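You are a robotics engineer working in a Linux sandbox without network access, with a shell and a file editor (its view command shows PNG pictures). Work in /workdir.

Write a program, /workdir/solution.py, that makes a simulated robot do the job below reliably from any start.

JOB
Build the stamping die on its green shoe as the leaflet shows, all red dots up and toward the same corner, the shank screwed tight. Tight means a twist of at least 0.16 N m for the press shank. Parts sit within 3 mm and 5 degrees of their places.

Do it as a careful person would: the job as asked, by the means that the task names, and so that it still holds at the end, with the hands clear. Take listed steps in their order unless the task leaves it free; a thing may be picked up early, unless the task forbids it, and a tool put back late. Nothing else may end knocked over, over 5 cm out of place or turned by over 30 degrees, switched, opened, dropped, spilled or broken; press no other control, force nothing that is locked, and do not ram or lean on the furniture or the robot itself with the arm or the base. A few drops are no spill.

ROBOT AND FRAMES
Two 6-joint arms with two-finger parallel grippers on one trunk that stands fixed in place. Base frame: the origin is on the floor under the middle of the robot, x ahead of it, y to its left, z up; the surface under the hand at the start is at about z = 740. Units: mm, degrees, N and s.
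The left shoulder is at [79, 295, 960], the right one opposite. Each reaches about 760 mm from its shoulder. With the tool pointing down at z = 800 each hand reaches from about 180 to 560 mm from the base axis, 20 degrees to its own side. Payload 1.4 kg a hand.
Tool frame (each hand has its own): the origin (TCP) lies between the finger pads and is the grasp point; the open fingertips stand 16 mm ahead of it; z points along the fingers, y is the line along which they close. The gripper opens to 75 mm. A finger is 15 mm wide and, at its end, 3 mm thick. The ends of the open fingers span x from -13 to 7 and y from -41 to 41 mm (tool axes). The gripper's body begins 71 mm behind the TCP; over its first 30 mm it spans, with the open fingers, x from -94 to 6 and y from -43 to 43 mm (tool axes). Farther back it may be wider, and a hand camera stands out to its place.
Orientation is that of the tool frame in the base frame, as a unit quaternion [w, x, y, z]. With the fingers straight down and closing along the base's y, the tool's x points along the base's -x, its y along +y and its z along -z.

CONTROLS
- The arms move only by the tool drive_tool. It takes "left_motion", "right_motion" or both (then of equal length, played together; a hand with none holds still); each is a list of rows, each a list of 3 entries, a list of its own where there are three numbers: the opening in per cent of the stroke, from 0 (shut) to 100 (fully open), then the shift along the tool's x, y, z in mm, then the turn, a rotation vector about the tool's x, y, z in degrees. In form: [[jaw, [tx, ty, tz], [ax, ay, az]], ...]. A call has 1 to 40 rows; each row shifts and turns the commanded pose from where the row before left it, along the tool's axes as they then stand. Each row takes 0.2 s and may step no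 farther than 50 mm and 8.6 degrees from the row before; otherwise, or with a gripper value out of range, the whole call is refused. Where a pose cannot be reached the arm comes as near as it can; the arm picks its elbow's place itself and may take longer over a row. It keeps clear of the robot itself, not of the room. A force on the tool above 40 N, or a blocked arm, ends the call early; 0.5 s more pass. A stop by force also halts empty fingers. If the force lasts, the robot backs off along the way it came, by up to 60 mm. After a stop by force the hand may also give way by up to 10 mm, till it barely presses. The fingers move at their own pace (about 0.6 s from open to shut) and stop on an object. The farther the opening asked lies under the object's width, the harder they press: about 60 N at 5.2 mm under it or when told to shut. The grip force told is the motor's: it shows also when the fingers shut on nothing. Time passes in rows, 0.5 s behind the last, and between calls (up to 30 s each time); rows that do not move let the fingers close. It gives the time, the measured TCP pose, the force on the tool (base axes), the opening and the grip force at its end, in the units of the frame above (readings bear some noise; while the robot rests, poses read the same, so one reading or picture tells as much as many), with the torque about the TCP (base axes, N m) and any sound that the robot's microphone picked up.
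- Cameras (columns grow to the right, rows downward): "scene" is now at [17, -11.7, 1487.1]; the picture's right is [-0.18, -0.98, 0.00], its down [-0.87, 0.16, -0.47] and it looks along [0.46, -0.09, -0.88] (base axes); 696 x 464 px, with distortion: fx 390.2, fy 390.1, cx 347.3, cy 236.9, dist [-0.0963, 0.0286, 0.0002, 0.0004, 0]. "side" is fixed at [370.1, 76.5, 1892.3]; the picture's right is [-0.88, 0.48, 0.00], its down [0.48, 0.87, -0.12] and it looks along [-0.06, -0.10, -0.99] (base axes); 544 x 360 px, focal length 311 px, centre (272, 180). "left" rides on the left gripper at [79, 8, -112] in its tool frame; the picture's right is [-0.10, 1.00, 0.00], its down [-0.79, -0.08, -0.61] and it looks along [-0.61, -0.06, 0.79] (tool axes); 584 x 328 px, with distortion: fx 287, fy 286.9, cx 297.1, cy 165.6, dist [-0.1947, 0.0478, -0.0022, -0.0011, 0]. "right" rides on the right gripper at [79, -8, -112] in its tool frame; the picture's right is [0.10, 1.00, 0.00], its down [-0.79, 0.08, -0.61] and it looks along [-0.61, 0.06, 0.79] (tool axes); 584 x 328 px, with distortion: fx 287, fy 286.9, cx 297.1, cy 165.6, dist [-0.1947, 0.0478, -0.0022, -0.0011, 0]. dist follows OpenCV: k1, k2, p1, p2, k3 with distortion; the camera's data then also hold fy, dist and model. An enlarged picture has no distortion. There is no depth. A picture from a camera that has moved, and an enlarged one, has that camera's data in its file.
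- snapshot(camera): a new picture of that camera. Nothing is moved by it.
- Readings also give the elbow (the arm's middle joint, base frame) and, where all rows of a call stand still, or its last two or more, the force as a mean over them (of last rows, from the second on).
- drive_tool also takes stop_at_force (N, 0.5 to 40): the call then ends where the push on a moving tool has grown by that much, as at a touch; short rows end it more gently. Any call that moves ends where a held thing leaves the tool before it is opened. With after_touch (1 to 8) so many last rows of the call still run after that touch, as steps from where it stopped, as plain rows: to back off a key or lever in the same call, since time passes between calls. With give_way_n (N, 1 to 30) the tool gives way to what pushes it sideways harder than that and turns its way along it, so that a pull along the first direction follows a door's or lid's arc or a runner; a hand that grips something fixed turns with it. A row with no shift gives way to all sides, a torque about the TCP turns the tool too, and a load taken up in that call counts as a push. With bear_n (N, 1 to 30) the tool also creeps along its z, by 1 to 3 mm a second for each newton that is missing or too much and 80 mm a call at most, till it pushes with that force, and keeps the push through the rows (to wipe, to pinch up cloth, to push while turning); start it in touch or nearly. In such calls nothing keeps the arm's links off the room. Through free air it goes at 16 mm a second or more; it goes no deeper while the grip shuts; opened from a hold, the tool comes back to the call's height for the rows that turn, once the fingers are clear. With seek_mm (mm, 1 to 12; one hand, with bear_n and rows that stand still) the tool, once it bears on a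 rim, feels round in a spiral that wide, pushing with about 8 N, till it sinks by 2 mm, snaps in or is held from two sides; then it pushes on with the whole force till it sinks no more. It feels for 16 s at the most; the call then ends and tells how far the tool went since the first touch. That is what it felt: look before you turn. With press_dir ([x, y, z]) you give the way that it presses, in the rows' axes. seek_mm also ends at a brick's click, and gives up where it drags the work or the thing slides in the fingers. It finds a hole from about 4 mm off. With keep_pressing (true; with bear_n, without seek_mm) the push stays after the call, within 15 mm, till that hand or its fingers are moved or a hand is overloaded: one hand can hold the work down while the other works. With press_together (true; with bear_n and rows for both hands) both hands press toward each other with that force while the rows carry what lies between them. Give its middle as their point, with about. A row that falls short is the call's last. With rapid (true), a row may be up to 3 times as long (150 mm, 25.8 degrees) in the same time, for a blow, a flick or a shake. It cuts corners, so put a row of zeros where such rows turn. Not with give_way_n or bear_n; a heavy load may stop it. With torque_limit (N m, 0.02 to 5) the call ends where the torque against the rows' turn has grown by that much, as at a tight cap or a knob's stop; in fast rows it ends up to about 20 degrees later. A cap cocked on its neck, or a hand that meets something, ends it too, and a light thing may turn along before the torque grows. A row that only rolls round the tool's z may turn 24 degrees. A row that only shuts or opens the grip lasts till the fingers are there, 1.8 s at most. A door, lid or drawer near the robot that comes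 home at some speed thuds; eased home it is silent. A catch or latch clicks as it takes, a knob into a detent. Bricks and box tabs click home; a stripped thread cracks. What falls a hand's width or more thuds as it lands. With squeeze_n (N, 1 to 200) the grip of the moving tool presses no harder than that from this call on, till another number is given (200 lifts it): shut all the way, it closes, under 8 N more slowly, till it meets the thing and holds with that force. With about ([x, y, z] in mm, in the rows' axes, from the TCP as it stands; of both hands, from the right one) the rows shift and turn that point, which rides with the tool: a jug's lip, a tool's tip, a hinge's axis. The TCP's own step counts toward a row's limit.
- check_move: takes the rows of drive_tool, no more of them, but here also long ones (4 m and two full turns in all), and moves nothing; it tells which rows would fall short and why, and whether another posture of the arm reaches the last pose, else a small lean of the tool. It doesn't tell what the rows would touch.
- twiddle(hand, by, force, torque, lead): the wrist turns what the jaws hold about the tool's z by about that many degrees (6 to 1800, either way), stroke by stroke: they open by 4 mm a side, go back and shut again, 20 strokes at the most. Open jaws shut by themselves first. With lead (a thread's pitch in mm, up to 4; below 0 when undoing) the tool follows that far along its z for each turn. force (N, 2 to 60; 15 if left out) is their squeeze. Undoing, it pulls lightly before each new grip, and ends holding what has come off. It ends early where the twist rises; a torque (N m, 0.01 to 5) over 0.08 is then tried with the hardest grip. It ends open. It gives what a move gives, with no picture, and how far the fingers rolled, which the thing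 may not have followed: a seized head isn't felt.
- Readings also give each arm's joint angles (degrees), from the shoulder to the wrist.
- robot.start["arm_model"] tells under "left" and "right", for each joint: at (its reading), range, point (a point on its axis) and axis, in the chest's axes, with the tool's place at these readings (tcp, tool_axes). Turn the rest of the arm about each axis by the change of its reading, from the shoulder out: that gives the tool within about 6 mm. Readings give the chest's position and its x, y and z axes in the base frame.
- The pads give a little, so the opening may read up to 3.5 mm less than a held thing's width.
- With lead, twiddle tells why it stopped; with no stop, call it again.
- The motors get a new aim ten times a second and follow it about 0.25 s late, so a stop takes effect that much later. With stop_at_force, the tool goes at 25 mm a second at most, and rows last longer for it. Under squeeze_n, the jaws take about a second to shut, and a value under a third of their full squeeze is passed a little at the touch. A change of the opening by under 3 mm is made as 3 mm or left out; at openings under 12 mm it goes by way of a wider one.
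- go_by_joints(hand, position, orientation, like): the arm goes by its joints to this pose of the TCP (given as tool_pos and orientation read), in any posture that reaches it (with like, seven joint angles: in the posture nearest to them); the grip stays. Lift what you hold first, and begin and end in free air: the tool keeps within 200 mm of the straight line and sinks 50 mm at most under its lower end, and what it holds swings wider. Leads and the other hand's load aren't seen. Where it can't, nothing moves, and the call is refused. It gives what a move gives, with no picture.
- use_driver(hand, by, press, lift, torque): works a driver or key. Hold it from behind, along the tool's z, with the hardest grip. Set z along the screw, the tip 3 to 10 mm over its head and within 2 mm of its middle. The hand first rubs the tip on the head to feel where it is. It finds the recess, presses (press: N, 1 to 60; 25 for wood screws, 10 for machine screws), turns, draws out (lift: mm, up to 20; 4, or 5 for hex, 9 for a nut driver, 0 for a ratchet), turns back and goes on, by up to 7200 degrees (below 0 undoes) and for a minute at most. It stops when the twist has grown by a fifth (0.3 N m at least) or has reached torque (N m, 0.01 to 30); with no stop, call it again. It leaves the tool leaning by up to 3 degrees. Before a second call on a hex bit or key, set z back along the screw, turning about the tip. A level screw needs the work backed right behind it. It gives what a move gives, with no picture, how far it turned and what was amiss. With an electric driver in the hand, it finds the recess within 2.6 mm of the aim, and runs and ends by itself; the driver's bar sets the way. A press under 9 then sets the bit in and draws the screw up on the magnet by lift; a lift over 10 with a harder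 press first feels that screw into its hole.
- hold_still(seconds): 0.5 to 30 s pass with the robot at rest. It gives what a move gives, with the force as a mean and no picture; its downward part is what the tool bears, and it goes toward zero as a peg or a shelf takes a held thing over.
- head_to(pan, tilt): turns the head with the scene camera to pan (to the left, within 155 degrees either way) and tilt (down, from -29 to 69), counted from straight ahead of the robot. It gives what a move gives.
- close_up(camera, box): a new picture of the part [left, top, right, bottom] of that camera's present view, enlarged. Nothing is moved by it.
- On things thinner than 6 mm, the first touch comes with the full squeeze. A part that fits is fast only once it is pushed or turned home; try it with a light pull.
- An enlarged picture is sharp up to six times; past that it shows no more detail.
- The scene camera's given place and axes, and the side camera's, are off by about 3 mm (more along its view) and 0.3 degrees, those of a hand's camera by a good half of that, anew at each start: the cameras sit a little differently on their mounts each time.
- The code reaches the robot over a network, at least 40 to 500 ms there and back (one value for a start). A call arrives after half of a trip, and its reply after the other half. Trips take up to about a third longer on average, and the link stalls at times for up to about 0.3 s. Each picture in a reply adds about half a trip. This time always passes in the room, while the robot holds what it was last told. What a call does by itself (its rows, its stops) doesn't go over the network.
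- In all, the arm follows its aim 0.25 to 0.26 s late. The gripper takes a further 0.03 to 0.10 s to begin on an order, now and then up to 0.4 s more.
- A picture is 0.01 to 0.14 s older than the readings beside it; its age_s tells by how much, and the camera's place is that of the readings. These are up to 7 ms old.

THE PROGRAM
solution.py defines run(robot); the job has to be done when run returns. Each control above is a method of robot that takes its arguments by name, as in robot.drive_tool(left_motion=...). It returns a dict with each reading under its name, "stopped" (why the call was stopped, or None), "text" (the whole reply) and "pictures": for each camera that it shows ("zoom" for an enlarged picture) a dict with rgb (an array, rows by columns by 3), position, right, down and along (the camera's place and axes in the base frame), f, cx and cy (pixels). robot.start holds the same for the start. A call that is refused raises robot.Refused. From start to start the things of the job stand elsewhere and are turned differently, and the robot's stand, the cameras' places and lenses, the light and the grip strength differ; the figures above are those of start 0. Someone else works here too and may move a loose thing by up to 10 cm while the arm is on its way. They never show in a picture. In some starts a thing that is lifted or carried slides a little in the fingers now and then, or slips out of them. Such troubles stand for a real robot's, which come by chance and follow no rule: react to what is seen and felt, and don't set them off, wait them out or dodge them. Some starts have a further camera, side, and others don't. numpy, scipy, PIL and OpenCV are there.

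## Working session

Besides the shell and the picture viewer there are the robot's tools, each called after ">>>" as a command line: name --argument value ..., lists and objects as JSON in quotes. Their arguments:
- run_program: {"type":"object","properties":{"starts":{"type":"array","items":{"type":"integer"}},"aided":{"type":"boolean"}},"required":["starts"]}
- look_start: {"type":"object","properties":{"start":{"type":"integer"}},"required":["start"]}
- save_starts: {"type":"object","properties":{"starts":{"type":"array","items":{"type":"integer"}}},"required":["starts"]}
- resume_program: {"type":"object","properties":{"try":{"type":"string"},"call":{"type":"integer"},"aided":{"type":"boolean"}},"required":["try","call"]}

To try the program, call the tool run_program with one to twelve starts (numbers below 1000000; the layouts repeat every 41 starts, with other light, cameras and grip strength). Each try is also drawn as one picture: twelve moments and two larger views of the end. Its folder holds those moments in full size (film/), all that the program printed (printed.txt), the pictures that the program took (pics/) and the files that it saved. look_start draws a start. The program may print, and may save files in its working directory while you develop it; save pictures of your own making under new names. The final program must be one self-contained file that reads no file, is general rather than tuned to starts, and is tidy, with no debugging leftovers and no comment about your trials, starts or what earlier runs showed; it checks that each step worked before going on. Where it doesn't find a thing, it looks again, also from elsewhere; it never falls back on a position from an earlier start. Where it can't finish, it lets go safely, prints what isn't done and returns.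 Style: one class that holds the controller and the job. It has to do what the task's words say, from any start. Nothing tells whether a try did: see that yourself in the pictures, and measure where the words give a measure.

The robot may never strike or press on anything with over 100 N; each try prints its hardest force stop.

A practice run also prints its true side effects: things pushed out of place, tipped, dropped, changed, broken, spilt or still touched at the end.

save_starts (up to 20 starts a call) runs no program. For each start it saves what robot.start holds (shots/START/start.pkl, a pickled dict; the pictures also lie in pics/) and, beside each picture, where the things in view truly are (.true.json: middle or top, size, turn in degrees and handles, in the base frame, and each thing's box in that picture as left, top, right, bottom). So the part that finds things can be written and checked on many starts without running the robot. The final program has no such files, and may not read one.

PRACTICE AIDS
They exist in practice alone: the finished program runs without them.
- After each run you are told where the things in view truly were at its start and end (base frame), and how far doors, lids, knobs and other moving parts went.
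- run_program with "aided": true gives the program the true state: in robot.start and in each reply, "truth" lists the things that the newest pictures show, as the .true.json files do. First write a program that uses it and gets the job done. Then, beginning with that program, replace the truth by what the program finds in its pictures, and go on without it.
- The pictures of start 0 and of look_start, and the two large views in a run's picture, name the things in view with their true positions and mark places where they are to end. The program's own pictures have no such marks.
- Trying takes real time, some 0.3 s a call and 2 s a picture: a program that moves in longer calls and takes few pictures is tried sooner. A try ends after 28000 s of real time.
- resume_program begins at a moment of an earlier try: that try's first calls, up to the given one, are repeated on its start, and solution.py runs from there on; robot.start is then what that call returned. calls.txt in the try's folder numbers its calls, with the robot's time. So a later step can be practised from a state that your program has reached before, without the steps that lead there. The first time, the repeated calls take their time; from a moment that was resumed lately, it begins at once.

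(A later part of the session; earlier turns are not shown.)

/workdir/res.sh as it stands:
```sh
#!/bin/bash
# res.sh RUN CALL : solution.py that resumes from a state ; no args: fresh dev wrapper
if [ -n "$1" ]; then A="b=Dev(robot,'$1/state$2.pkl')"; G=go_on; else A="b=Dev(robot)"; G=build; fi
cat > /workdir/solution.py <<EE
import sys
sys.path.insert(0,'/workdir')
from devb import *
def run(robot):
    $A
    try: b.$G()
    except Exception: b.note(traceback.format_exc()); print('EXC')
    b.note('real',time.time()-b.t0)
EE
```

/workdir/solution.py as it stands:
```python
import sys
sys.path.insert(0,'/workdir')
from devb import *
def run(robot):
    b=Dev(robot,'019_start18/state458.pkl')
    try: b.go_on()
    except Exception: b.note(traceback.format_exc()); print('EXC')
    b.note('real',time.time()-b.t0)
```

```bash
cd /workdir && cat src/a_geometry.py src/b_shapes.py
```

```text
"""Builds the stamping die on its shoe.

The head camera finds the parts.  Each is then picked up and set in its seat under the hand's own
camera, which measures the held part and the die in one picture by fitting their edges.
Units: mm, N, s; angles in radians unless a name or a call says degrees.  Poses are 4x4 matrices.
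"""
import copy
import functools
import itertools
from types import SimpleNamespace

import cv2
import numpy as np
from scipy.linalg import block_diag
from scipy.spatial import ConvexHull
from scipy.spatial.transform import Rotation

DEG = np.pi / 180
TABLE = 740.0
X, Y, Z = np.eye(3)


# ---------------------------------------------------------------------------------- poses

def rot(vector):
    return cv2.Rodrigues(np.asarray(vector, float))[0]


def rotvec(R):
    return Rotation.from_matrix(R).as_rotvec()


def pose(p=(0, 0, 0), R=np.eye(3)):
    T = np.eye(4)
    T[:3, :3], T[:3, 3] = R, p
    return T


def turn(axis, angle, about=(0, 0, 0)):
    R = rot(np.multiply(axis, angle))
    return pose(about - R @ about, R)


def inv(T):
    return np.linalg.inv(T)


def apply(T, points):
    return np.asarray(points) @ np.swapaxes(T[..., :3, :3], -1, -2) + (T[:3, 3] if T.ndim == 2 else T[:, None, :3, 3])


def offset(A, B):
    """The shift and the turn that lead from pose A to pose B, in their parent's axes."""
    return np.r_[B[:3, 3] - A[:3, 3], rotvec(B[:3, :3] @ A[:3, :3].T)]


def moved(T, step):
    return pose(T[:3, 3] + step[:3], rot(step[3:]) @ T[:3, :3])


def raised(T, height):
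    return pose((0, 0, height)) @ T


def norm(v):
    return float(np.linalg.norm(v))


def spread(shift, degrees):
    """The covariance of a pose, from its standard deviations along and about the three axes."""
    return np.diag(np.r_[np.broadcast_to(shift, 3), np.broadcast_to(degrees, 3) * DEG] ** 2 + 1e-10)


# --------------------------------------------------------------------------------- shapes

def rect(length, width, x=0, y=0):
    return 4, x, y, length / 2, width / 2


def disc(diameter, x=0, y=0):
    return 16, x, y, diameter / 2, diameter / 2


class Shape:
    """A body as the cameras and the planner know it: edge samples, convex solids, coloured spots."""

    def __init__(self, spacing=2.0):
        self.spacing = spacing
        self.edges = np.zeros((0, 7))       # point, tangent, radius of the tube whose outline is seen
        self.solids = []                    # half-spaces of a solid and of the holes through it
        self.boxes = []                     # middle, half sizes, whether it is round
        self.spots = []                     # point on the surface, its colour
        self.low, self.high = np.full(3, np.inf), np.full(3, -np.inf)

    def line(self, a, b, radii=(0, 0)):
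        a, b = np.array(a, float), np.array(b, float)
        n = max(2, round(norm(b - a) / self.spacing))
        s = (np.arange(n)[:, None] + 0.5) / n
        rows = np.c_[a + s * (b - a), np.tile((b - a) / norm(b - a), (n, 1)), radii[0] + s * (radii[1] - radii[0])]
        self.edges = np.vstack([self.edges, rows])
        return self

    def outline(self, figure, z, tube=0):
        sides, x, y, a, b = figure
        if sides == 4:
            corners = [(x - a, y - b, z), (x + a, y - b, z), (x + a, y + b, z), (x - a, y + b, z)]
            for i in range(4):
                self.line(corners[i - 1], corners[i])
        else:
            n = 16 if a < 5 else 28 if a < 10 else 40
            c, s = np.cos(np.arange(n) * 2 * np.pi / n), np.sin(np.arange(n) * 2 * np.pi / n)
            self.edges = np.vstack([self.edges, np.c_[x + a * c, y + a * s, z + 0 * c, -s, c, 0 * c, tube + 0 * c]])
        return self

    @staticmethod
    def half_spaces(figure, z0, z1, grow, slope=0):
        sides, x, y, a, b = figure
        k = np.arange(sides)
        c, s = np.cos(k * 2 * np.pi / sides), np.sin(k * 2 * np.pi / sides)
        reach = np.where(k % 2, b, a) * (np.cos(np.pi / sides) if sides > 4 and grow < 0 else 1) + grow
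        walls = np.c_[c, s, slope + 0 * c, reach + c * x + s * y + slope * z0]
        return np.vstack([walls, [0, 0, 1, z1 + grow], [0, 0, -1, grow - z0]])

    def solid(self, figure, z0, z1, holes=(), slope=0):
        sides, x, y, a, b = figure
        self.solids.append((self.half_spaces(figure, z0, z1, -0.15, slope),
                            [self.half_spaces(hole, z0, z1, 0.15) for hole in holes]))
        self.boxes.append((np.array([x, y, (z0 + z1) / 2]), np.array([a, b, (z1 - z0) / 2]), sides > 4))
        return self.cover([(x - a, y - b, z0), (x + a, y + b, z1)])

    def cover(self, points):
        self.low, self.high = np.min([self.low, *points], 0), np.max([self.high, *points], 0)
        self.middle, self.sizes = (self.low + self.high) / 2, self.high - self.low
        return self

    def prism(self, figure, z0, z1, holes=(), top=None, rims=(True, True)):
        """An upright box or cylinder with holes through it; with `top`, a cone that ends in this diameter."""
        sides, x, y, a, _ = figure
        upper = figure if top is None else disc(top, x, y)
        for rim, z, shown in zip((figure, upper), (z0, z1), rims):
            if shown:
                self.outline(rim, z)
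        for hole in holes:
            self.outline(hole, z0).outline(hole, z1)
        for n, cx, cy, dx, dy in (figure, *holes):
            if n == 4:
                for i, j in itertools.product((-1, 1), repeat=2):
                    self.line((cx + i * dx, cy + j * dy, z0), (cx + i * dx, cy + j * dy, z1))
        if sides > 4:
            for side in (-1, 1):
                self.line((x, y, z0), (x, y, z1), (side * a, side * upper[3]))
        return self.solid(figure, z0, z1, holes, (a - upper[3]) / (z1 - z0))

    def hull(self, points):
        planes = np.unique(ConvexHull(points).equations.round(5), axis=0)
        self.solids.append((planes * [1, 1, 1, -1], []))
        return self.cover(points)

    def paint(self, colour, xs, ys, zs):
        self.spots += [(np.array(p, float), colour) for p in itertools.product(xs, ys, zs)]
        return self

    def dot(self, diameter, x, y, z):
        return self.outline(disc(diameter, x, y), z).paint("red", (x - 1, x + 1), (y - 1, y + 1), (z,))

    def contour(self, eye):
        """The points and tangents of the edges, with the outlines of round faces as seen from `eye`."""
        points, tangents, radii = self.edges[:, :3], self.edges[:, 3:6], self.edges[:, 6:]
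        side = np.cross(tangents, eye - points)
        distance = np.linalg.norm(side, axis=1, keepdims=True) + 1e-9
        side /= distance
        k = np.minimum(np.abs(radii) / distance, 1)
        return points + radii * side * np.sqrt(1 - k * k) + np.abs(radii) * k * np.cross(side, tangents), tangents

    def hides(self, eye, points):
        """Which of the points this body hides from `eye`."""
        def span(planes, index):
            rate = (eye - points[index]) @ planes[:, :3].T
            t = (planes[:, 3] - points[index] @ planes[:, :3].T) / np.where(np.abs(rate) < 1e-9, 1e-9, rate)
            return np.where(rate <= -1e-9, t, 0).max(1), np.where(rate > -1e-9, t, 1).min(1)

        hidden = np.zeros(len(points), bool)
        rays, way = points - eye, self.middle - eye
        near = (rays @ way) ** 2 > (rays * rays).sum(1) * (way @ way - self.sizes @ self.sizes / 4)
        for planes, holes in self.solids if near.any() else ():
            index = np.flatnonzero(near & ~hidden)
            enter, leave = span(planes, index)
            keep = enter < leave
            for hole in holes:
                index, enter, leave = index[keep], enter[keep], leave[keep]
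                a, b = span(hole, index)
                keep = (a > enter + 1e-9) | (b < leave - 1e-9)
            hidden[index[keep]] = True
        return hidden

    def distance(self, points):
        """The signed distance of points from the body, its holes taken as filled."""
        nearest = np.full(points.shape[:-1], np.inf)
        for middle, half, is_round in self.boxes:
            d = np.abs(points - middle)
            if is_round:
                d = np.stack([np.hypot(d[..., 0], d[..., 1]) - half[0], d[..., 2] - half[2]], -1)
            else:
                d = d - half
            nearest = np.minimum(nearest, np.linalg.norm(np.maximum(d, 0), axis=-1) + np.minimum(d.max(-1), 0))
        return nearest

    def resting(self, tilt):
        """Its pose on the table, over the origin, when it is turned by this rotation vector in degrees."""
        T = pose(R=rot(np.multiply(tilt, DEG))) @ pose(-self.middle)
        tangents = self.edges[:, 3:6] @ T[:3, :3].T
        lowest = apply(T, self.edges[:, :3])[:, 2] - np.abs(self.edges[:, 6]) * np.hypot(*tangents.T[:2])
        return raised(T, TABLE - lowest.min())


PILLAR_HOLES = [disc(16.6, -58), disc(16.6, 58)]
PUNCH_HOLES = [disc(6.5, -16), rect(22.2, 25.2, 12)]


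def shoe_shape():
    shape = Shape(3).prism(rect(170, 100), 14, 24, [rect(65.6, 41.6), disc(17, -58), disc(17, 58)])
    shape.prism(rect(170, 100), 0, 14, rims=(True, False)).dot(12, -74, -39.5, 24)
    for x, y in itertools.product((-22, 22), (-29, 29)):
        shape.prism(disc(5, x, y), 24, 30.5, rims=(False, False))
        shape.prism(disc(5, x, y), 30.5, 33, top=2.6, rims=(False, True))
    return shape.paint("green", (-20, 0, 20), (-8, 8), (14,)).paint("grey", (-45, 0, 45, 75), (-42, 42), (24,))


def plate_shape(height, colour, holes):
    shape = Shape(3).prism(rect(152, 56), 0, height, PILLAR_HOLES + holes)
    return shape.paint(colour, (-50, -30, -10, 10, 30, 50), (-20, 20), (0, height))


def spring_shape():
    shape = Shape().solid(disc(27), 1, 31, [disc(19.5)])
    for side in (-1, 1):
        shape.outline(disc(23.2), 29.4, side * 2.6).outline(disc(23.2), 2.6, side * 2.6)
        shape.line((0, 0, 6), (0, 0, 26), (side * 14, side * 14))
    for angle in np.arange(8) * 45 * DEG:
        shape.paint("blue", (11.6 * np.cos(angle),), (11.6 * np.sin(angle),), (0, 32))
    return shape


def leaflet_shape():
    shape = Shape(10).outline(rect(297, 420), 0).solid(rect(297, 420), -4, 0)
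    return shape.paint("paper", (-144, 144), (-180, -90, 0, 90, 180), (0,)).paint("paper", (120,), (-190, -120, -50), (0,))


SHAPES = {
    "shoe": shoe_shape(),
    "insert": Shape().prism(rect(64, 40), 0, 20, PUNCH_HOLES).dot(8, -25, -13.2, 20)
                     .paint("dark", (-8, -3, 28), (-16, 16), (0, 20)).paint("dark", (-26,), (4, 14), (0, 20)),
    "guide": Shape().prism(rect(68, 14), 0, 14, [disc(6.5, -22), disc(6.5, 22)])
                    .paint("gold", (-30, -13, 0, 13, 30), (-3, 3), (0, 14))
                    .paint("gold", (-25, -8, 8, 25), (-7, 7), (7,)),
    "pillar": Shape().prism(disc(13), 0, 4.7, top=16, rims=(True, False))
                     .prism(disc(16), 4.7, 107.3, rims=(False, False))
                     .prism(disc(16), 107.3, 112, top=13, rims=(False, True))
                     .paint("steel", (-5.7, 5.7), (-5.7, 5.7), (30, 56, 82)),
    "stripper": plate_shape(8, "dark", PUNCH_HOLES).dot(8, -68, -20, 8),
    "spring": spring_shape(),
    "punch plate": plate_shape(12, "grey", PUNCH_HOLES).dot(8, -68, -20, 12),
    "round punch": Shape(1.5).prism(disc(5.5), 0, 49, rims=(True, False))
                             .prism(disc(13), 49, 58, rims=(True, False))
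                             .prism(disc(13), 58, 59, top=11.6, rims=(False, True))
                             .paint("gold", (-2, 2), (-2, 2), (10, 25, 40)),
    "square punch": Shape().prism(rect(21, 24), 0, 49, rims=(True, False))
                           .prism(rect(27, 30), 49, 58.3, rims=(True, False))
                           .prism(rect(26.2, 29.2), 58.3, 59, rims=(False, True))
                           .paint("gold", (-10.5, 10.5), (-6, 6), (10, 22, 34))
                           .paint("gold", (-5, 5), (-12, 12), (10, 22, 34)),
    "top plate": plate_shape(18, "orange", [disc(10)]),
    "shank": Shape(1.5).prism(disc(7.6), 0, 2, top=9.8, rims=(True, False))
                       .prism(disc(9.8), 2, 6.8, rims=(False, True))
                       .prism(disc(28), 7, 19.5, rims=(True, False)).prism(disc(25), 19.5, 45, rims=(False, False))
                       .prism(disc(25), 45, 47, top=21)
                       .paint("black", (-8.9, 8.9), (-8.9, 8.9), (24, 32, 40)).paint("black", (-5, 5), (0,), (47,))
                       .paint("black", (-10, 10), (-10, 10), (13,)),
    "rest": Shape().prism(disc(40), 0, 10, [disc(11.8)]).paint("black", (-10, 10), (-10, 0, 10), (10,)),
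    "block": Shape(4).prism(rect(210, 56), 0, 30, [disc(18, -75), disc(18, -25), disc(7.8, 25), rect(23.7, 26.6, 75)])
                     .paint("wood", (-95, -50, 0, 50, 97), (-20, 20), (30,)),
    "leaflet": leaflet_shape(),
    "mount": Shape().solid(rect(400, 836, -35), 865, 895),
}
KEEP_OUT = Shape().solid(rect(400, 856, -33), 700, 912)     # where the robot lets no hand go, by its readings


# The ways in which a thing can rest on the table, the usual one first: rotation vectors in degrees.
UPRIGHT, UPSIDE_DOWN = 0 * X, 180 * X
WAYS = {
    "leaflet": [-60 * Y],
    "block": [UPRIGHT],
    "shoe": [UPRIGHT],
    "top plate": [UPRIGHT],
    "punch plate": [UPRIGHT, UPSIDE_DOWN],
    "stripper": [UPRIGHT, UPSIDE_DOWN],
    "insert": [UPRIGHT, UPSIDE_DOWN, 90 * X, -90 * X],
    "square punch": [UPRIGHT, 86.5 * X, 86.5 * Y, UPSIDE_DOWN],
    "guide": [UPRIGHT, 90 * X],
    "spring": [UPRIGHT, 90 * X],
    "rest": [UPRIGHT],
    "shank": [92.8 * X, UPSIDE_DOWN],
    "pillar": [90 * X, UPRIGHT],
    "round punch": [85.6 * X, UPSIDE_DOWN],
}
# Logarithms of brightness, red over green and green over blue, against the table's; and their spreads.
COLOURS = {
    "table": ((-0.1, 0, 0), (0.4, 0.035, 0.04)),
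    "shade": ((-0.25, 0.01, 0.01), (0.5, 0.06, 0.07)),
    "paper": ((0.1, -0.03, -0.07), (0.3, 0.045, 0.06)),
    "grey": ((-0.2, -0.04, -0.1), (0.4, 0.04, 0.045)),
    "steel": ((-0.45, 0.03, 0.02), (0.3, 0.1, 0.15)),
    "dark": ((-1.05, -0.08, -0.15), (0.4, 0.09, 0.1)),
    "black": ((-1.0, -0.03, -0.07), (0.5, 0.09, 0.13)),
    "wood": ((-0.3, 0.18, 0.27), (0.4, 0.08, 0.11)),
    "gold": ((-0.55, 0.21, 0.8), (0.5, 0.13, 0.35)),
    "orange": ((-0.85, 0.6, 1.1), (0.5, 0.2, 0.4)),
    "red": ((-0.7, 1.1, 0), (0.6, 0.5, 0.25)),
    "green": ((-0.8, -0.38, 0.06), (0.5, 0.16, 0.14)),
    "blue": ((-0.65, -0.42, -0.7), (0.6, 0.25, 0.3)),
}
```

```bash
cd /workdir && cat src/c_sight.py
```

```text
# ---------------------------------------------------------------------------------- sight

ON_TABLE = spread((4, 4, 0.2), (0.05, 0.05, 3))
GRID_STEP = 5
GRID = np.stack(np.meshgrid(np.arange(130, 1000, GRID_STEP), np.arange(-800, 470, GRID_STEP), TABLE + 2), -1)[:, :, 0]


class Frame:
    """A pose within a parent frame (the base frame if None), the covariance of it, and the body there."""

    def __init__(self, T, parent=None, cov=None, kind=None):
        self.T, self.parent, self.cov, self.kind = T, parent, cov, kind
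        self.shape = SHAPES.get(kind)
        self.seat = None                    # where in its parent it is expected
        self.place = None                   # the hole or seat that it was last in or over
        self.built_in = False

    def put(self, parent, T, cov):
        self.parent, self.T, self.seat, self.cov = parent, T, T, cov

    def world(self):
        return self.T if self.parent is None else self.parent.world() @ self.T

    def rides_on(self, other):
        return self is other or (self.parent is not None and self.parent.rides_on(other))

    def corners(self, margin=0):
        return apply(self.world(), list(itertools.product(*zip(self.shape.low - margin, self.shape.high + margin))))

    def middle(self):
        return apply(self.world(), self.shape.middle)

    def distance(self, points):
        return self.shape.distance(apply(inv(self.world()), points))

    def extent(self):
        corners = self.corners()
        return corners.min(0), corners.max(0)

    def jacobian(self, points):
        """How base-frame points that ride on this frame move with its shift and turn: n x 3 x 6."""
        R = np.eye(3) if self.parent is None else self.parent.world()[:3, :3]
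        arms = points - self.world()[:3, 3]
        swing = np.cross(R.T[None], arms[:, None]).transpose(0, 2, 1)
        return np.concatenate([np.broadcast_to(R, swing.shape), swing], 2)


class Place(Frame):
    """The seat of a part in or on a host, and how far the part goes in from its first touch."""

    def __init__(self, kind, host, seat, depth):
        super().__init__(pose(seat), host, kind=kind)
        self.depth, self.taken = depth, False

    def error(self, part):
        return offset(self.world(), part.world())

    def root(self):
        return self.parent.parent or self.parent


class View:
    """An enlarged picture, which has no distortion, and the frame of its camera."""

    def __init__(self, picture, camera, blockers):
        self.camera, self.blockers = camera, blockers
        self.f, self.centre = picture["f"], np.array([picture["cx"], picture["cy"]])
        self.rgb = picture["rgb"]
        self.size = np.array(self.rgb.shape[1::-1])
        self.image = cv2.GaussianBlur(self.rgb.astype(np.float32), (0, 0), 0.9)
        shown = cv2.dilate(self.rgb.max(2), np.ones((5, 5)))
        self.filled = cv2.erode(shown, np.ones((11, 11)), borderValue=0) > 0
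        self.edge_maps = {}

    def project(self, points):
        local = apply(inv(self.camera.world()), points)
        return self.f * local[:, :2] / np.maximum(local[:, 2:], 1e-3) + self.centre, local

    def pixel(self, points):
        """The rows and the columns at which points show; the picture's rim for those outside."""
        return tuple(np.clip(self.project(points)[0].round(), 0, self.size - 1).astype(int).T[::-1])

    def visible(self, points, bodies):
        index = np.flatnonzero(self.filled[self.pixel(points)])
        eye = self.camera.world()[:3, 3]
        for body in dict.fromkeys([*self.blockers, *bodies]):
            T = inv(body.world())
            index = index[~body.shape.hides(apply(T, eye), apply(T, points[index]))]
        return index

    def contour(self, body):
        T = body.world()
        points, tangents = body.shape.contour(apply(inv(T), self.camera.world()[:3, 3]))
        return apply(T, points), tangents @ T[:3, :3].T

    def visible_edges(self, bodies):
        """For each body, the indices of its edge samples that are in sight."""
        points = [self.contour(body)[0] for body in bodies]
        index = self.visible(np.vstack(points), bodies)
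        ends = np.cumsum([0] + [len(p) for p in points])
        return {body: index[(index >= a) & (index < b)] - a for body, a, b in zip(bodies, ends, ends[1:])}

    def samples(self, seen, free):
        """Pixels and normals of edge samples, and how the pixels move with the free frames."""
        R = self.camera.world()[:3, :3]
        out = []
        for body, index in seen.items():
            points, tangents = (a[index] for a in self.contour(body))
            pixels, local = self.project(points)
            normals = np.cross(local, tangents @ R)[:, :2]
            normals /= np.linalg.norm(normals, axis=1, keepdims=True) + 1e-9
            flow = (R.T[None, :2] - (local[:, :2] / local[:, 2:])[..., None] * R.T[2]) * (self.f / local[:, 2])[:, None, None]
            J = np.zeros((len(index), 2, 6 * len(free)))
            for k, frame in enumerate(free):
                sign = body.rides_on(frame) - self.camera.rides_on(frame)
                if sign:
                    J[..., 6 * k:6 * k + 6] = sign * flow @ frame.jacobian(points)
            out.append((pixels, normals, J))
        return [np.concatenate(column) for column in zip(*out)]

    def edges_near(self, pixels, normals, width, count=4):
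        """The offsets and strengths of the strongest edges across each sample."""
        steps = np.arange(-width - 2, width + 3)
        profile = 0
        for aside in (-1.5, 0, 1.5):
            at = (pixels + aside * normals[:, ::-1] * [-1, 1])[:, None] + steps[:, None] * normals[:, None]
            profile = profile + cv2.remap(self.image, at.astype(np.float32), None, cv2.INTER_LINEAR,
                                          borderMode=cv2.BORDER_REPLICATE) / 3
        slope = np.linalg.norm(profile[:, 2:] - profile[:, :-2], axis=2) / 2
        a, b, c = slope[:, :-2], slope[:, 1:-1], slope[:, 2:]
        strengths = np.where((b >= a) & (b > c), b, 0)
        offsets = steps[2:-2] + np.clip(0.5 * (a - c) / np.minimum(a - 2 * b + c, -1e-6), -1, 1)
        best = np.argsort(-strengths, axis=1)[:, :count]
        strengths = np.take_along_axis(strengths, best, 1)
        return np.take_along_axis(offsets, best, 1), strengths ** 2 / (strengths ** 2 + 3.0 ** 2)

    def edge_map(self, step):
        """For eight directions, how near each pixel of a picture reduced by `step` lies to such an edge."""
        if 1 not in self.edge_maps:
            gx, gy = (cv2.Sobel(self.image, -1, *d) / 8 for d in ((1, 0), (0, 1)))
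            xx, yy, xy = (gx * gx).sum(2), (gy * gy).sum(2), (gx * gy).sum(2)
            power = np.hypot(xx - yy, 2 * xy)
            angle = np.arctan2(2 * xy, xx - yy)
            strength = power / (power + 3.5 ** 2)
            self.edge_maps[1] = [strength * np.clip(np.cos(angle - k * np.pi / 4), 0, 1) ** 3 for k in range(8)]
        key = ("reduced", step)
        if key not in self.edge_maps:
            maps = [cv2.dilate(m, np.ones((step | 1, step | 1)))[::step, ::step] for m in self.edge_maps[1]]
            self.edge_maps[key] = np.pad([cv2.GaussianBlur(m, (0, 0), 0.8) for m in maps], ((0, 0), (1, 1), (1, 1)))
        return self.edge_maps[key]

    def support(self, seen):
        """The share of the edge samples that lie on an edge of the picture."""
        if sum(map(len, seen.values())) < 8:
            return 0.0
        pixels, normals, _ = self.samples(seen, [])
        offsets, weights = self.edges_near(pixels, normals, 3)
        return float((weights * np.exp(-(offsets / 1.6) ** 2)).max(1).mean())

    def refine(self, seen, free, prior, widths):
        """Moves the free frames till the edges meet the picture's.  Returns what the picture tells of them."""
        stiffness = np.zeros((6 * len(free),) * 2)
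        for k, frame in enumerate(free):
            stiffness[6 * k:6 * k + 6, 6 * k:6 * k + 6] = np.linalg.inv(frame.cov)
        information = 0 * stiffness
        if sum(map(len, seen.values())) < 8:
            return information
        for width in widths:
            pixels, normals, J = self.samples(seen, free)
            J = np.einsum("ni,nij->nj", normals, J)
            offsets, weights = self.edges_near(pixels, normals, width)
            pull = stiffness @ np.concatenate([offset(frame.T, T) for frame, T in zip(free, prior)])
            step = np.zeros(len(pull))
            for sigma in np.geomspace(width / 2.2, max(0.7, width / 5), 4):
                likely = weights * np.exp(-0.5 * ((offsets - (J @ step)[:, None]) / sigma) ** 2)
                likely /= (likely.sum(1, keepdims=True) + 0.15) * (1.5 * sigma) ** 2
                information = (J * likely.sum(1)[:, None]).T @ J
                step = np.linalg.solve(information + stiffness, J.T @ (likely * offsets).sum(1) + pull)
            for k, frame in enumerate(free):
                frame.T = moved(frame.T, step[6 * k:6 * k + 6])
        return information

    def guesses(self, seen, frame, count, budget=40000):
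        """Tries a grid of poses over the frame's spread; returns the best distinct ones and the grid's step."""
        pixels, normals, J = self.samples(seen, [frame])
        keep = np.linspace(0, len(pixels) - 1, min(len(pixels), 130)).astype(int)
        root = np.linalg.cholesky(frame.cov)
        pixels, normals, J = pixels[keep], normals[keep], J[keep] @ root
        _, reach, modes = np.linalg.svd(np.einsum("ni,nij->nj", normals, J) / np.sqrt(len(keep)), full_matrices=False)
        step = 2
        while np.prod(2 * np.floor(2.8 * reach / step + 0.4) + 1) > 3 * budget:
            step += 1
        ticks = [np.arange(-n, n + 1) * step / max(r, 1e-6) for r, n in zip(reach, (2.8 * reach / step + 0.4).astype(int))]
        grid = np.stack(np.meshgrid(*ticks, indexing="ij"), -1).reshape(-1, 6)
        grid = grid[(grid ** 2).sum(1) < 3.3 ** 2]
        maps = self.edge_map(step)
        plane = np.round(np.arctan2(normals[:, 1], normals[:, 0]) / np.pi * 8).astype(np.int32) % 8
        motion, trials = (J @ modes.T / step).astype(np.float32), grid.astype(np.float32)
        column, row = (np.clip(trials @ motion[:, a].T + (pixels[:, a] / step + 1.5).astype(np.float32),
                               0, maps.shape[2 - a] - 1).astype(np.int32) for a in (0, 1))
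        scores = maps.ravel()[(plane * maps.shape[1] + row) * maps.shape[2] + column].mean(1)
        scores -= 0.004 * (grid ** 2).sum(1)
        found = []
        while len(found) < count and scores.max() > -1:
            best = np.argmax(scores)
            found.append((float(scores[best]), moved(frame.T, root @ modes.T @ grid[best])))
            scores[np.linalg.norm((grid - grid[best]) * reach, axis=1) < 2.1 * step] = -1
        return found, step

    def search(self, bodies, frame, count=5):
        """Finds the pose of one frame within its spread.  Returns how well the bodies' edges then fit."""
        prior = frame.T
        seen = self.visible_edges(bodies)
        if sum(map(len, seen.values())) < 12:
            return 0.0
        found, step = self.guesses(seen, frame, count)
        results = []
        for _, frame.T in found:
            self.refine(seen, [frame], [prior], (2 * step + 2, step + 2, 4))
            seen_now = self.visible_edges(bodies)
            self.refine(seen_now, [frame], [prior], (4, 3))
            away = offset(prior, frame.T)
            support = self.support(seen_now)
            results.append((support - 0.003 * away @ np.linalg.solve(frame.cov, away), support, frame.T))
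        _, support, frame.T = max(results, key=lambda result: result[0])
        return support

    def shortlist(self, bodies, poses, count):
        """Of many rough poses of the first body, the few that look best, each moved to its best guess."""
        root, ranked = bodies[0], []
        for root.T in poses:
            seen = self.visible_edges(bodies)
            if sum(map(len, seen.values())) > 25:
                score, root.T = self.guesses(seen, root, 1, 2500)[0][0]
                ranked.append((score * (0.4 + self.agreement(bodies)), root.T))
        return [T for _, T in sorted(ranked, key=lambda guess: -guess[0])[:count]]

    def search_among(self, body, poses):
        """Finds a body near one of many poses.  Returns how well its edges then fit."""
        fits = [(0.0, body.T)]
        for body.T in self.shortlist([body], poses, 6):
            fits.append((self.search([body], body, 2), body.T))
        support, body.T = max(fits, key=lambda fit: fit[0])
        return support

    def tints(self, points):
        return np.log(self.image[self.pixel(points)] + 4) @ np.array([[1 / 3, 1, 0], [1 / 3, -1, 1], [1 / 3, 0, -1]])

    def table_tint(self):
        """The table's colour in this picture: that of the yellowish part of all that is in sight at its level."""
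        points = GRID[::2, ::2].reshape(-1, 3)
        tints = self.tints(points[self.visible(points, [])])
        if len(tints) < 10:
            return np.array([5.1, 0.08, 0.12])
        tint = tints[np.argsort(tints[:, 1] + tints[:, 2])[len(tints) * 7 // 10]]
        for _ in range(3):
            tint = np.median(tints[np.abs(tints - tint)[:, 1:].max(1) < 0.045], 0)
        return tint

    def likeness(self, points, colours):
        """How much the picture has these colours at these points."""
        means, spreads = np.moveaxis([COLOURS[colour] for colour in colours], 1, 0)
        return np.exp(-0.25 * (((self.tints(points) - self.table_tint - means) / spreads) ** 2).sum(1) ** 2)

    def agreement(self, bodies):
        """How well the picture has the first body's colours, each colour counting alike."""
        points, colours = (np.array(column) for column in zip(*bodies[0].shape.spots))
        points = apply(bodies[0].world(), points)
        index = self.visible(points, bodies)
        if not len(index):
            return 0.0
        alike = self.likeness(points[index], colours[index])
        return float(np.mean([alike[colours[index] == colour].mean() for colour in set(colours[index])]))

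    def lacks_dot(self, body):
        """Whether the body's red dot should be in sight, but isn't there."""
        points = apply(body.world(), np.reshape([p for p, colour in body.shape.spots if colour == "red"], (-1, 3)))
        points = points[self.visible(points, [body])]
        return len(points) > 2 and self.tints(points)[:, 1].max() < 0.4

    def share_in_sight(self, bodies):
        """How much of the first body's near side is in the picture and not hidden by something else."""
        T, points = inv(bodies[0].world()), self.contour(bodies[0])[0]
        facing = ~bodies[0].shape.hides(apply(T, self.camera.world()[:3, 3]), apply(T, points))
        return len(self.visible(points, bodies[:1])) / facing.sum()

    def confirm(self, bodies, count=2):
        """Fits bodies that ride on the first of them.  Tells how sure it is that they are there."""
        support = self.search(bodies, bodies[0], count)
        low, high = bodies[0].extent()
        ring = GRID[((GRID > low - 16) & (GRID < high + 16))[..., :2].all(2)]
        ring = ring[np.abs(bodies[0].distance(ring) - 11) < 5]
        ring = ring[self.visible(ring, bodies)]
        bare = self.likeness(ring, ["shade"]).mean() if len(ring) else 0
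        return (support * (0.5 + 0.5 * self.agreement(bodies)) * min(1.0, 0.3 + bare)
                * min(1.0, 0.2 + self.share_in_sight(bodies)))

    def seeds(self, body, size, count):
        """The places on the table's level where a patch of the body's colours shows, with table round it."""
        points = GRID.reshape(-1, 3)
        index = self.visible(points, [])

        rows, columns = self.pixel(points[index])
        busy = self.edge_map(8).max(0)[rows // 8 + 1, columns // 8 + 1]

        def share(colours, weights, blur):
            values = np.zeros(len(points), np.float32)
            values[index] = weights * np.max([self.likeness(points[index], [colour]) for colour in colours], 0)
            return cv2.GaussianBlur(values.reshape(GRID.shape[:2]), (0, 0), blur / GRID_STEP)

        patches = share({colour for _, colour in body.shape.spots}, busy, size / 3.5)
        patches *= np.sqrt(share(["table"], 1, size / 2 + 10))
        peaks = (patches > 0.03) & (patches == cv2.dilate(patches, np.ones((int(size / GRID_STEP) | 1,) * 2)))
        return GRID[peaks][np.argsort(-patches[peaks])[:count]]

    def locate(self, bodies, tilt, doubt):
        """Looks all over the table for the first body, resting so, with the others on it.  Puts it where it
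        fits best and tells how well."""
        root, eye = bodies[0], self.camera.world()[:3, 3]
        way = root.shape.resting(tilt)
        middle = apply(way, root.shape.middle)
        sizes = np.sort(root.shape.sizes)
        is_round = all(box[2] for box in root.shape.boxes) and abs(way[2, 2]) > 0.9
        root.cov = spread((sizes[2] / 9 + 4, sizes[2] / 9 + 4, 0.1), (0.05, 0.05, 4))
        seeds = self.seeds(root, np.sqrt(sizes[1] * sizes[2]), 5)
        places = seeds + (eye - seeds) * (middle[2] - seeds[:, 2:]) / (eye[2] - seeds[:, 2:])
        yaws = np.arange(0, 1 if is_round else 360, 15) * DEG
        guesses = self.shortlist(bodies, [pose(p * [1, 1, 0], rot(Z * yaw)) @ way for p in places for yaw in yaws], 6)
        root.cov, fits = ON_TABLE + doubt, [(0.0, way)]
        for root.T in guesses:
            score = self.confirm(bodies)
            if all(other.distance(root.middle()) > 0 for other in self.blockers):
                fits.append((score, root.T))
        score, T = max(fits, key=lambda fit: fit[0])
        place, R = apply(T, root.shape.middle), T[:3, :3] @ way[:3, :3].T
        root.T = pose(place * [1, 1, 0], rot(Z * np.arctan2(R[1, 0] - R[0, 1], R[0, 0] + R[1, 1]))) @ way
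        return score
```

```bash
cd /workdir && cat src/d_arm.py src/e_hand.py devb.py lg.py build.py
```

```text
# ------------------------------------------------------------------------------------ arm

def turns(axis, angles):
    return Rotation.from_rotvec(np.multiply.outer(angles, axis)).as_matrix()


class Arm:
    """Kinematics of one arm, and an estimate of how its true pose differs from its readings.

    Joint angles are counted about base z, three times y, then z and x of the level arm.  The errors are
    a fixed offset and a changing slack for each joint, and a shift and a tilt of the arm's base.
    """

    UPPER, FORE, WRIST, SHOULDER = 264.0, np.array([245.0, 60.0]), 74.0, 20.0
    TCP = np.array([44.0, 0.0, 166.3])      # from the crossing of the last two axes, in tool axes
    TOOL = rot(Y * 90 * DEG)
    SLACK = np.array([0.2, 0.2, 0.25, 0.4, 0.4, 0.4]) * DEG

    def __init__(self, name, start):
        model = start["arm_model"][name]
        self.name, self.side = name, 1 if name == "left" else -1
        self.base = np.add(start["chest position"], np.multiply(model["point"][0], [1, 1, 0]))
        sign = -self.side * np.array([1, -self.side, -self.side, -self.side, -1, 1])
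        ranges = np.delete(model["range"], 2, axis=0) - np.array([0, 0, 90, 0, 90, 0])[:, None]
        self.limits = np.sort(sign[:, None] * ranges, axis=1) * DEG
        self.errors = np.zeros(18)
        self.cov = np.diag(np.r_[np.full(6, 2.2 * DEG), self.SLACK, np.full(3, 9.0), np.full(3, 0.6 * DEG)] ** 2)
        self.tool = Frame(np.eye(4))
        self.camera = Frame(None, self.tool, spread(1.7, 0.02))
        self.fingers = Frame(np.eye(4), self.tool)
        self.q = self.aim = self.held = None
        self.origin = self.pickup = None    # where the held part was taken from, and the tool's pose there
        self.looks = 0
        self.gap = self.jaw = self.width = 75.0

    def joints_at(self, q):
        """Shoulder, elbow, wrist pitch joint and wrist crossing for n x 6 joint angles: n x 4 x 3."""
        pitch = np.cumsum(q[:, 1:4], axis=1)
        c, s = np.cos(pitch).T, np.sin(pitch).T
        out = np.cumsum([self.SHOULDER + 0 * c[0], self.UPPER * s[0], self.FORE @ [c[1], s[1]], self.WRIST * c[2]], 0).T
        up = np.cumsum([0 * c[0], self.UPPER * c[0], self.FORE @ [-s[1], c[1]], -self.WRIST * s[2]], 0).T
        return self.base + np.stack([out * np.cos(q[:, :1]), out * np.sin(q[:, :1]), up], -1)

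    def forward(self, q):
        many = np.atleast_2d(q)
        T = np.tile(np.eye(4), (len(many), 1, 1))
        T[:, :3, :3] = (turns(Z, many[:, 0]) @ turns(Y, many[:, 1:4].sum(1)) @ turns(Z, many[:, 4])
                        @ turns(X, many[:, 5]) @ self.TOOL)
        T[:, :3, 3] = self.joints_at(many)[:, 3] + T[:, :3, :3] @ self.TCP
        return T if np.ndim(q) == 2 else T[0]

    def inverse(self, T, offsets=0):
        """Joint readings for tool poses, and the room in degrees that is left to the nearest joint limit."""
        many = T.reshape(-1, 4, 4)
        wrist = many[:, :3, 3] - many[:, :3, :3] @ self.TCP - self.base
        swing = np.arctan2(wrist[:, 1], wrist[:, 0])
        M = turns(Z, -swing) @ many[:, :3, :3] @ self.TOOL.T
        pitch = np.arctan2(-M[:, 2, 0], M[:, 0, 0])
        out = np.hypot(wrist[:, 0], wrist[:, 1]) - self.SHOULDER - self.WRIST * np.cos(pitch)
        up = wrist[:, 2] + self.WRIST * np.sin(pitch)
        span, fore = np.hypot(out, up), norm(self.FORE)
        cosine = (span ** 2 - self.UPPER ** 2 - fore ** 2) / (2 * self.UPPER * fore)
        bend = np.arccos(np.clip(cosine, -1, 1))
        shoulder = np.arctan2(out, up) - np.arctan2(fore * np.sin(bend), self.UPPER + fore * np.cos(bend))
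        elbow = bend - np.arctan2(*self.FORE)
        q = np.c_[swing, shoulder, elbow, pitch - shoulder - elbow, np.arcsin(np.clip(M[:, 1, 0], -1, 1)),
                  np.arctan2(-M[:, 1, 2], M[:, 1, 1])] - offsets
        room = np.minimum(q - self.limits[:, 0], self.limits[:, 1] - q).min(1) / DEG
        stretch = np.minimum(bend, q[:, 2] + np.arctan2(*self.FORE)) / DEG
        room = np.minimum(room, (stretch - 12) / 2 - 50 * np.maximum(cosine - 1, 0))
        return (q, room) if T.ndim == 3 else (q[0], room[0])

    def stand(self, errors):
        return moved(pose(self.base), errors[12:]) @ pose(-self.base)

    def placed(self, q, errors=None):
        """Where the tool truly is at these joint readings."""
        errors = self.errors if errors is None else errors
        return self.stand(errors) @ self.forward(q + errors[:6] + errors[6:12])

    def solve(self, T):
        """The joint readings at which the tool truly is at these poses, and the room left."""
        return self.inverse(inv(self.stand(self.errors)) @ T, self.errors[:6] + self.errors[6:12])

    def read(self, reply):
        w, *v = reply[self.name + "_orientation"]
        self.q = self.inverse(pose(reply[self.name + "_tool_pos"], Rotation.from_quat([*v, w]).as_matrix()))[0]
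        self.gap = reply[self.name + "_finger_gap"]
        self.tool.T = self.placed(self.q)

    def expect(self):
        """Forgets part of the slack before a new look, and gives the tool its pose and covariance."""
        keep = np.r_[np.ones(6), np.full(6, 0.5), np.ones(6)]
        self.errors = self.errors * keep
        self.cov = self.cov * np.outer(keep, keep) + np.diag((1 - keep ** 2) * np.tile(self.SLACK, 3) ** 2)
        self.tool.T = self.placed(self.q)
        self.flow = np.array([offset(self.tool.T, self.placed(self.q, self.errors + step)) * 1e5
                              for step in np.eye(18) * 1e-5]).T
        self.tool.cov = self.flow @ self.cov @ self.flow.T + spread(0.1, 0.01)

    def learn(self, cov):
        """Takes in that the tool has been seen at its frame's pose, with this covariance."""
        self.looks += 1
        gain = self.cov @ self.flow.T @ np.linalg.inv(self.tool.cov)
        for _ in range(3):
            self.errors = self.errors + gain @ offset(self.placed(self.q), self.tool.T)
        self.cov = self.cov - gain @ (self.tool.cov - cov) @ gain.T


# ----------------------------------------------------------------------------------- hand

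# A finger's cross-sections: z, least x, greatest x, thickness.
FINGER = np.array([(16, -5, 7, 3), (-12, -26, 7.4, 7), (-55, -54, 7.4, 24), (-62, -58, 7.4, 24)])
LENS = np.array([79.0, 0.0, -112.0])


def finger_sections(heights):
    return np.c_[heights, np.transpose([np.interp(-heights, -FINGER[:, 0], column) for column in FINGER.T[1:]])]


def hand_shape(gap):
    """The gripper as its camera sees it."""
    shape = Shape().hull(list(itertools.product((-94, 8), (-65, 65), (-62, -100))))
    for side in (-1, 1):
        for pair in (FINGER[:2], FINGER[1:]):
            shape.hull([(x, side * (gap / 2 + y), z + 0.5) for z, least, most, thick in pair
                        for x in (least - 1, most + 0.5) for y in (-0.7, thick + 1)])
        for a, b in (((5, 0, 15.3), (-2.5, 0, 15.3)), ((-7.2, 0, 13), (-21.4, 0, -5)), ((-21.4, 0, -5), (-40.2, 0, -35)),
                     ((7.4, 2.27, 12), (7.4, 5.84, -8)), ((7.4, 7.1, -14), (7.4, 21.7, -49))):
            shape.line(*[(x, side * (gap / 2 + y), z) for x, y, z in (a, b)])
    return shape


@functools.lru_cache(None)
def hand_balls(*gaps):
    """Balls (x, y, z, radius) that cover the gripper, its camera and the wrist at these openings."""
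    balls = []
    for z, least, most, thick in finger_sections(np.array([16, 13, 9, 4, -2, -9, -18, -28, -40, -52.0])):
        xs = np.linspace(least, most, 3 + (z < 10) + (z < -10))
        for y in (min(gaps) / 2, max(gaps) / 2 + thick):
            balls += [(x, side * y, z, min(3, (16 - z) / 12)) for x in xs for side in (-1, 1)]
    balls += [(x, y, -67, 8) for x in np.linspace(-88, 2, 8) for y in np.linspace(-58, 58, 10)]
    balls += [(x, y, -88, 18) for x in np.linspace(-80, -8, 4) for y in np.linspace(-45, 45, 5)]
    balls += [(86, 0, -121, 27), (55, 0, -125, 17), (28, 0, -125, 17)]
    balls += [(-44, 0, z, 44) for z in (-115, -140, -166, -195)]
    return np.array(balls)


# Per kind: the ways to close on it (axis, width, heights of the grip), and the turns that leave it the same.
HALF_TURN = [np.eye(4), turn(Z, np.pi)]
ANY_TURN = [turn(Z, k * 15 * DEG) for k in range(24)]
HOLDS = {
    "insert": ([(Y, 40, (12, 15, 17)), (X, 64, (12, 15, 17))], [np.eye(4)]),
    "guide": ([(X, 68, (7, 9)), (Y, 14, (7, 9))], HALF_TURN),
    "pillar": ([(Y, 16, (75, 92))], ANY_TURN),
    "stripper": ([(Y, 56, (4.5, 6, 7.5))], [np.eye(4)]),
    "spring": ([(Y, 28, (16, 21))], ANY_TURN),
    "punch plate": ([(Y, 56, (5, 7, 9))], [np.eye(4)]),
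    "round punch": ([(Y, 13, (55, 56.5))], ANY_TURN),
    "square punch": ([(Y, 30, (55, 56.5)), (X, 27, (55, 56.5))], HALF_TURN),
    "top plate": ([(Y, 56, (8, 11))], HALF_TURN),
    "shank": ([(Y, 25, (33, 38))], ANY_TURN),
}


def nearest_like(kind, T, other):
    """Of the poses in which a part looks as it does at T, the one that is turned least from `other`."""
    return min(T @ np.array(HOLDS[kind][1]), key=lambda like: norm(offset(like, other)[3:]))


def opening(width, margin):
    return min(75.0, width + 2 * margin)


@functools.lru_cache(None)
def grips(kind):
    """The grips on a part: poses of the tool in the part's frame, widths, costs for a poor hold, and whether
    the part's foot is out of the camera's sight."""
    shape, found = SHAPES[kind], []
    pad = np.array(list(itertools.product(np.arange(-6, 7, 1.5), (0,), np.arange(-12, 16, 1.5))))
    ways, symmetries = HOLDS[kind]
    signs = (1,) if len(symmetries) > 1 else (1, -1)
    for (axis, width, heights), sign in itertools.product(ways, signs):
        balls = hand_balls(opening(width, 6))
        for height, angle, depth in itertools.product(heights, np.arange(-135, 136, 7.5), (2, 8, 13)):
            along = rot(axis * angle * DEG) @ -Z
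            G = pose(height * Z - depth * along, np.c_[np.cross(sign * axis, along), sign * axis, along])
            touching = np.mean(shape.distance(apply(G, pad + Y * (width / 2 - 1.2))) < 0)
            room = shape.distance(apply(G, balls[:, :3])) - balls[:, 3]
            if touching > 0.1 and room.min() > 1.5:
                foot = apply(inv(G), np.zeros(3)) - LENS
                unseen = np.arctan2(-foot[0], foot[2]) < 12 * DEG
                found.append((G, width, 0.15 / touching, unseen))
    return [np.array(column) for column in zip(*found)]

import sys,time,traceback
sys.path.insert(0,'/workdir')
import sol
from sol import *
import pickle
np.set_printoptions(precision=2,suppress=True,linewidth=170)
KIND={'die shoe':'shoe','die insert':'insert','strip guide':'guide','guide pillar':'pillar','stripper plate':'stripper','die spring':'spring','punch plate':'punch plate','round punch':'round punch','square punch':'square punch','top plate':'top plate','press shank':'shank','shank rest':'rest','tool block':'block','leaflet':'leaflet'}
def true_pose(t):
    R=rot(Z*t['yaw']*DEG)
    if t['name']=='press shank' and t['tilt']>45: return pose(t['centre'],R@rot(X*-t['tilt']*DEG))@pose((0,0,-23.5))
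    return pose([*t['centre'][:2],t['foot_top_z'][0]],R)
def draw(view,bodies,scale=1.5):
    im=cv2.resize(view.rgb,None,fx=scale,fy=scale,interpolation=cv2.INTER_CUBIC)
    seen=view.visible_edges(bodies)
    if sum(map(len,seen.values())):
      for p in view.samples(seen,[])[0]: cv2.circle(im,tuple(np.round((p*scale+(scale-1)/2)*16).astype(int)),12,(0,255,0),-1,cv2.LINE_AA,4)
    return im
def f6(e): return '['+' '.join(f'{v:.2f}' for v in e[:3])+' | '+' '.join(f'{v/DEG:.2f}' for v in e[3:])+']'
class Proxy:
    def __init__(s,robot,n=0): s.r=robot; s.calls=n; s.start=robot.start; s.Refused=robot.Refused
    def __getattr__(s,k):
        f=getattr(s.r,k)
        def g(**kw): s.calls+=1; return f(**kw)
        return g
def restore(s,path):
    s.__dict__.update(pickle.load(open('/workdir/runs/'+path,'rb')))
    for t in s.things+s.missing+s.places: t.shape=SHAPES[t.kind]
class Dev(DieBuilder):
    def __init__(s,robot,resume=None):
        if resume: restore(s,resume); s.robot=Proxy(robot,s.calls)
        else: s.n=0; super().__init__(Proxy(robot))
        s.log=open('log.txt','w'); s.t0=time.time(); s.fits=[]
    def state(s): return {k:v for k,v in s.__dict__.items() if k not in('robot','log','view','find_fingers')}
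    def mark(s,name):
        s.calls=s.robot.calls; pickle.dump(s.state(),open(f'state{s.calls}.pkl','wb')); s.note('MARK',name,s.calls)
    def note(s,*w):
        if w[0]=='fit': return s.fits.append(w[1])
        print(f"{s.reply['t']:6.1f}",*[f6(x) if isinstance(x,np.ndarray) and x.shape==(6,) else f'{x:.2f}' if isinstance(x,float) else x for x in w],file=s.log,flush=True)
    def drive(s,arm,rows,**o):
        aim=arm.aim; h=arm.name
        try: return super().drive(arm,rows,**o)
        finally:
            r=s.reply
            s.note('   .',h[0],len(rows),'miss',offset(arm.placed(aim),arm.tool.T),'F',r[h+'_wrist_force'],'Tz',r[h+'_wrist_torque'][2],'gap',r[h+'_finger_gap'],r[h+'_gripper_force'],r['stopped'] or '',*(l for l in r['text'].split('\n') if 'sound' in l or 'hear' in l or 'out of reach' in l))
    def hand_view(s,arm,points):
        s.view=super().hand_view(arm,points); s.n+=1; v=s.view
        pickle.dump((s.things,s.arms,arm,points,cv2.imencode('.png',v.rgb)[1],dict(f=v.f,cx=v.centre[0],cy=v.centre[1])),open(f'look{s.n:03d}.pkl','wb'))
        return v
    def measure_hold(s,view,part):
        H=part.T; r=super().measure_hold(view,part); s.note('  hold',s.n,part.kind,r,offset(H,part.T))
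        cv2.imwrite(f'look{s.n:03d}.jpg',draw(view,[part])[...,::-1]); return r
    def look(s,arm,subject,*a):
        anchor=subject.parent or subject; s.fits=[]
        T0=arm.tool.T; A0=anchor.T
        ok=super().look(arm,subject,*a)
        s.note('  look',s.n,subject.kind,np.array(s.fits+[s.view.agreement([subject])]),'f',round(s.view.f),'rel',offset(inv(A0)@T0,inv(anchor.T)@arm.tool.T),'' if ok else 'FAILED')
        cv2.imwrite(f'look{s.n:03d}.jpg',draw(s.view,[b for b in s.things if b.rides_on(anchor) or b is arm.held])[...,::-1])
        return ok
    def overview(s):
        v=super().overview(); cv2.imwrite(f'over{s.robot.calls}.png',v.rgb[...,::-1]); return v
    def bring(s,place):
        if not place.taken: s.mark(place.kind)
        return super().bring(place)
    def free_hands(s):
        s.mark('recover'); return super().free_hands()
    def plan_stroke(s,*a):
        s.mark('stroke'); return super().plan_stroke(*a)
    def straighten(s,*a):
        s.mark('straighten'); return super().straighten(*a)
    def go_on(s):
        s.find_fingers=lambda arm:0; s.__dict__.setdefault('straightenings',0)
        s.build()
import sys,re
L=open(sys.argv[1]+'/log.txt').read().split('\n')
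if len(sys.argv)>2:
    a,b=float(sys.argv[2]),float(sys.argv[3])
    for l in L:
        try: t=float(l.split()[0])
        except: print(l); continue
        if a<=t<=b: print(re.sub(r' +',' ',re.sub(r'(-?\d+\.\d\d)(?=[^[]*\]|.*gap)',lambda m:f'{float(m.group(1)):.1f}',l) if ' . ' in l or 'error' in l else l)[:int(sys.argv[4]) if len(sys.argv)>4 else 170])
else:
    out=''
    for l in L:
        if ' error ' in l:
            v=[float(x) for x in re.findall(r'-?[\d.]+',l)[1:]]
            out+=f" ({(v[0]**2+v[1]**2)**.5:.1f},{(v[3]**2+v[4]**2+v[5]**2)**.5:.0f}d,z{v[2]:.0f})"
        elif '   . ' in l:
            if ' r 32 ' in l: out+=' W'
        elif 'FAILED' in l: out+=' '+re.search(r'look.*?\]',l).group(0)+'FAIL'
        elif ' hold ' in l:
            v=[float(x) for x in re.findall(r'-?[\d.]+',l)[2:]]
            if v[0]<0.62 or max(map(abs,v[1:4]))>2.5 or max(map(abs,v[4:]))>3: out+=' '+re.sub(' +',' ',l[8:])
        elif ' look ' in l or ' seek ' in l: pass
        elif ' plan ' in l: out+=' '+' '.join(re.sub(r'np.float64|array|(?<=\.\d)\d+','',l).split()[2:]).replace(' None','')
        elif ' MARK ' in l: out+='\n'+l.split()[0]+' #'+l.split()[-1]+(' recover' if 'recover' in l else '')
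        else: out+='\n'+l[:200]
    print(out)
import glob
src=''.join(open(f).read() for f in sorted(glob.glob('/workdir/src/*.py')))
open('/workdir/sol.py','w').write(src)
print(len(src.splitlines()),'lines')
```

```bash
cd /workdir && python build.py && ./res.sh && cat solution.py && df -h . | tail -1 && du -sh runs
```

```text
1773 lines
import sys
sys.path.insert(0,'/workdir')
from devb import *
def run(robot):
    b=Dev(robot)
    try: b.build()
    except Exception: b.note(traceback.format_exc()); print('EXC')
    b.note('real',time.time()-b.t0)
/dev/vda        252G  3.5G   78G   5% /
2.0G	runs
```

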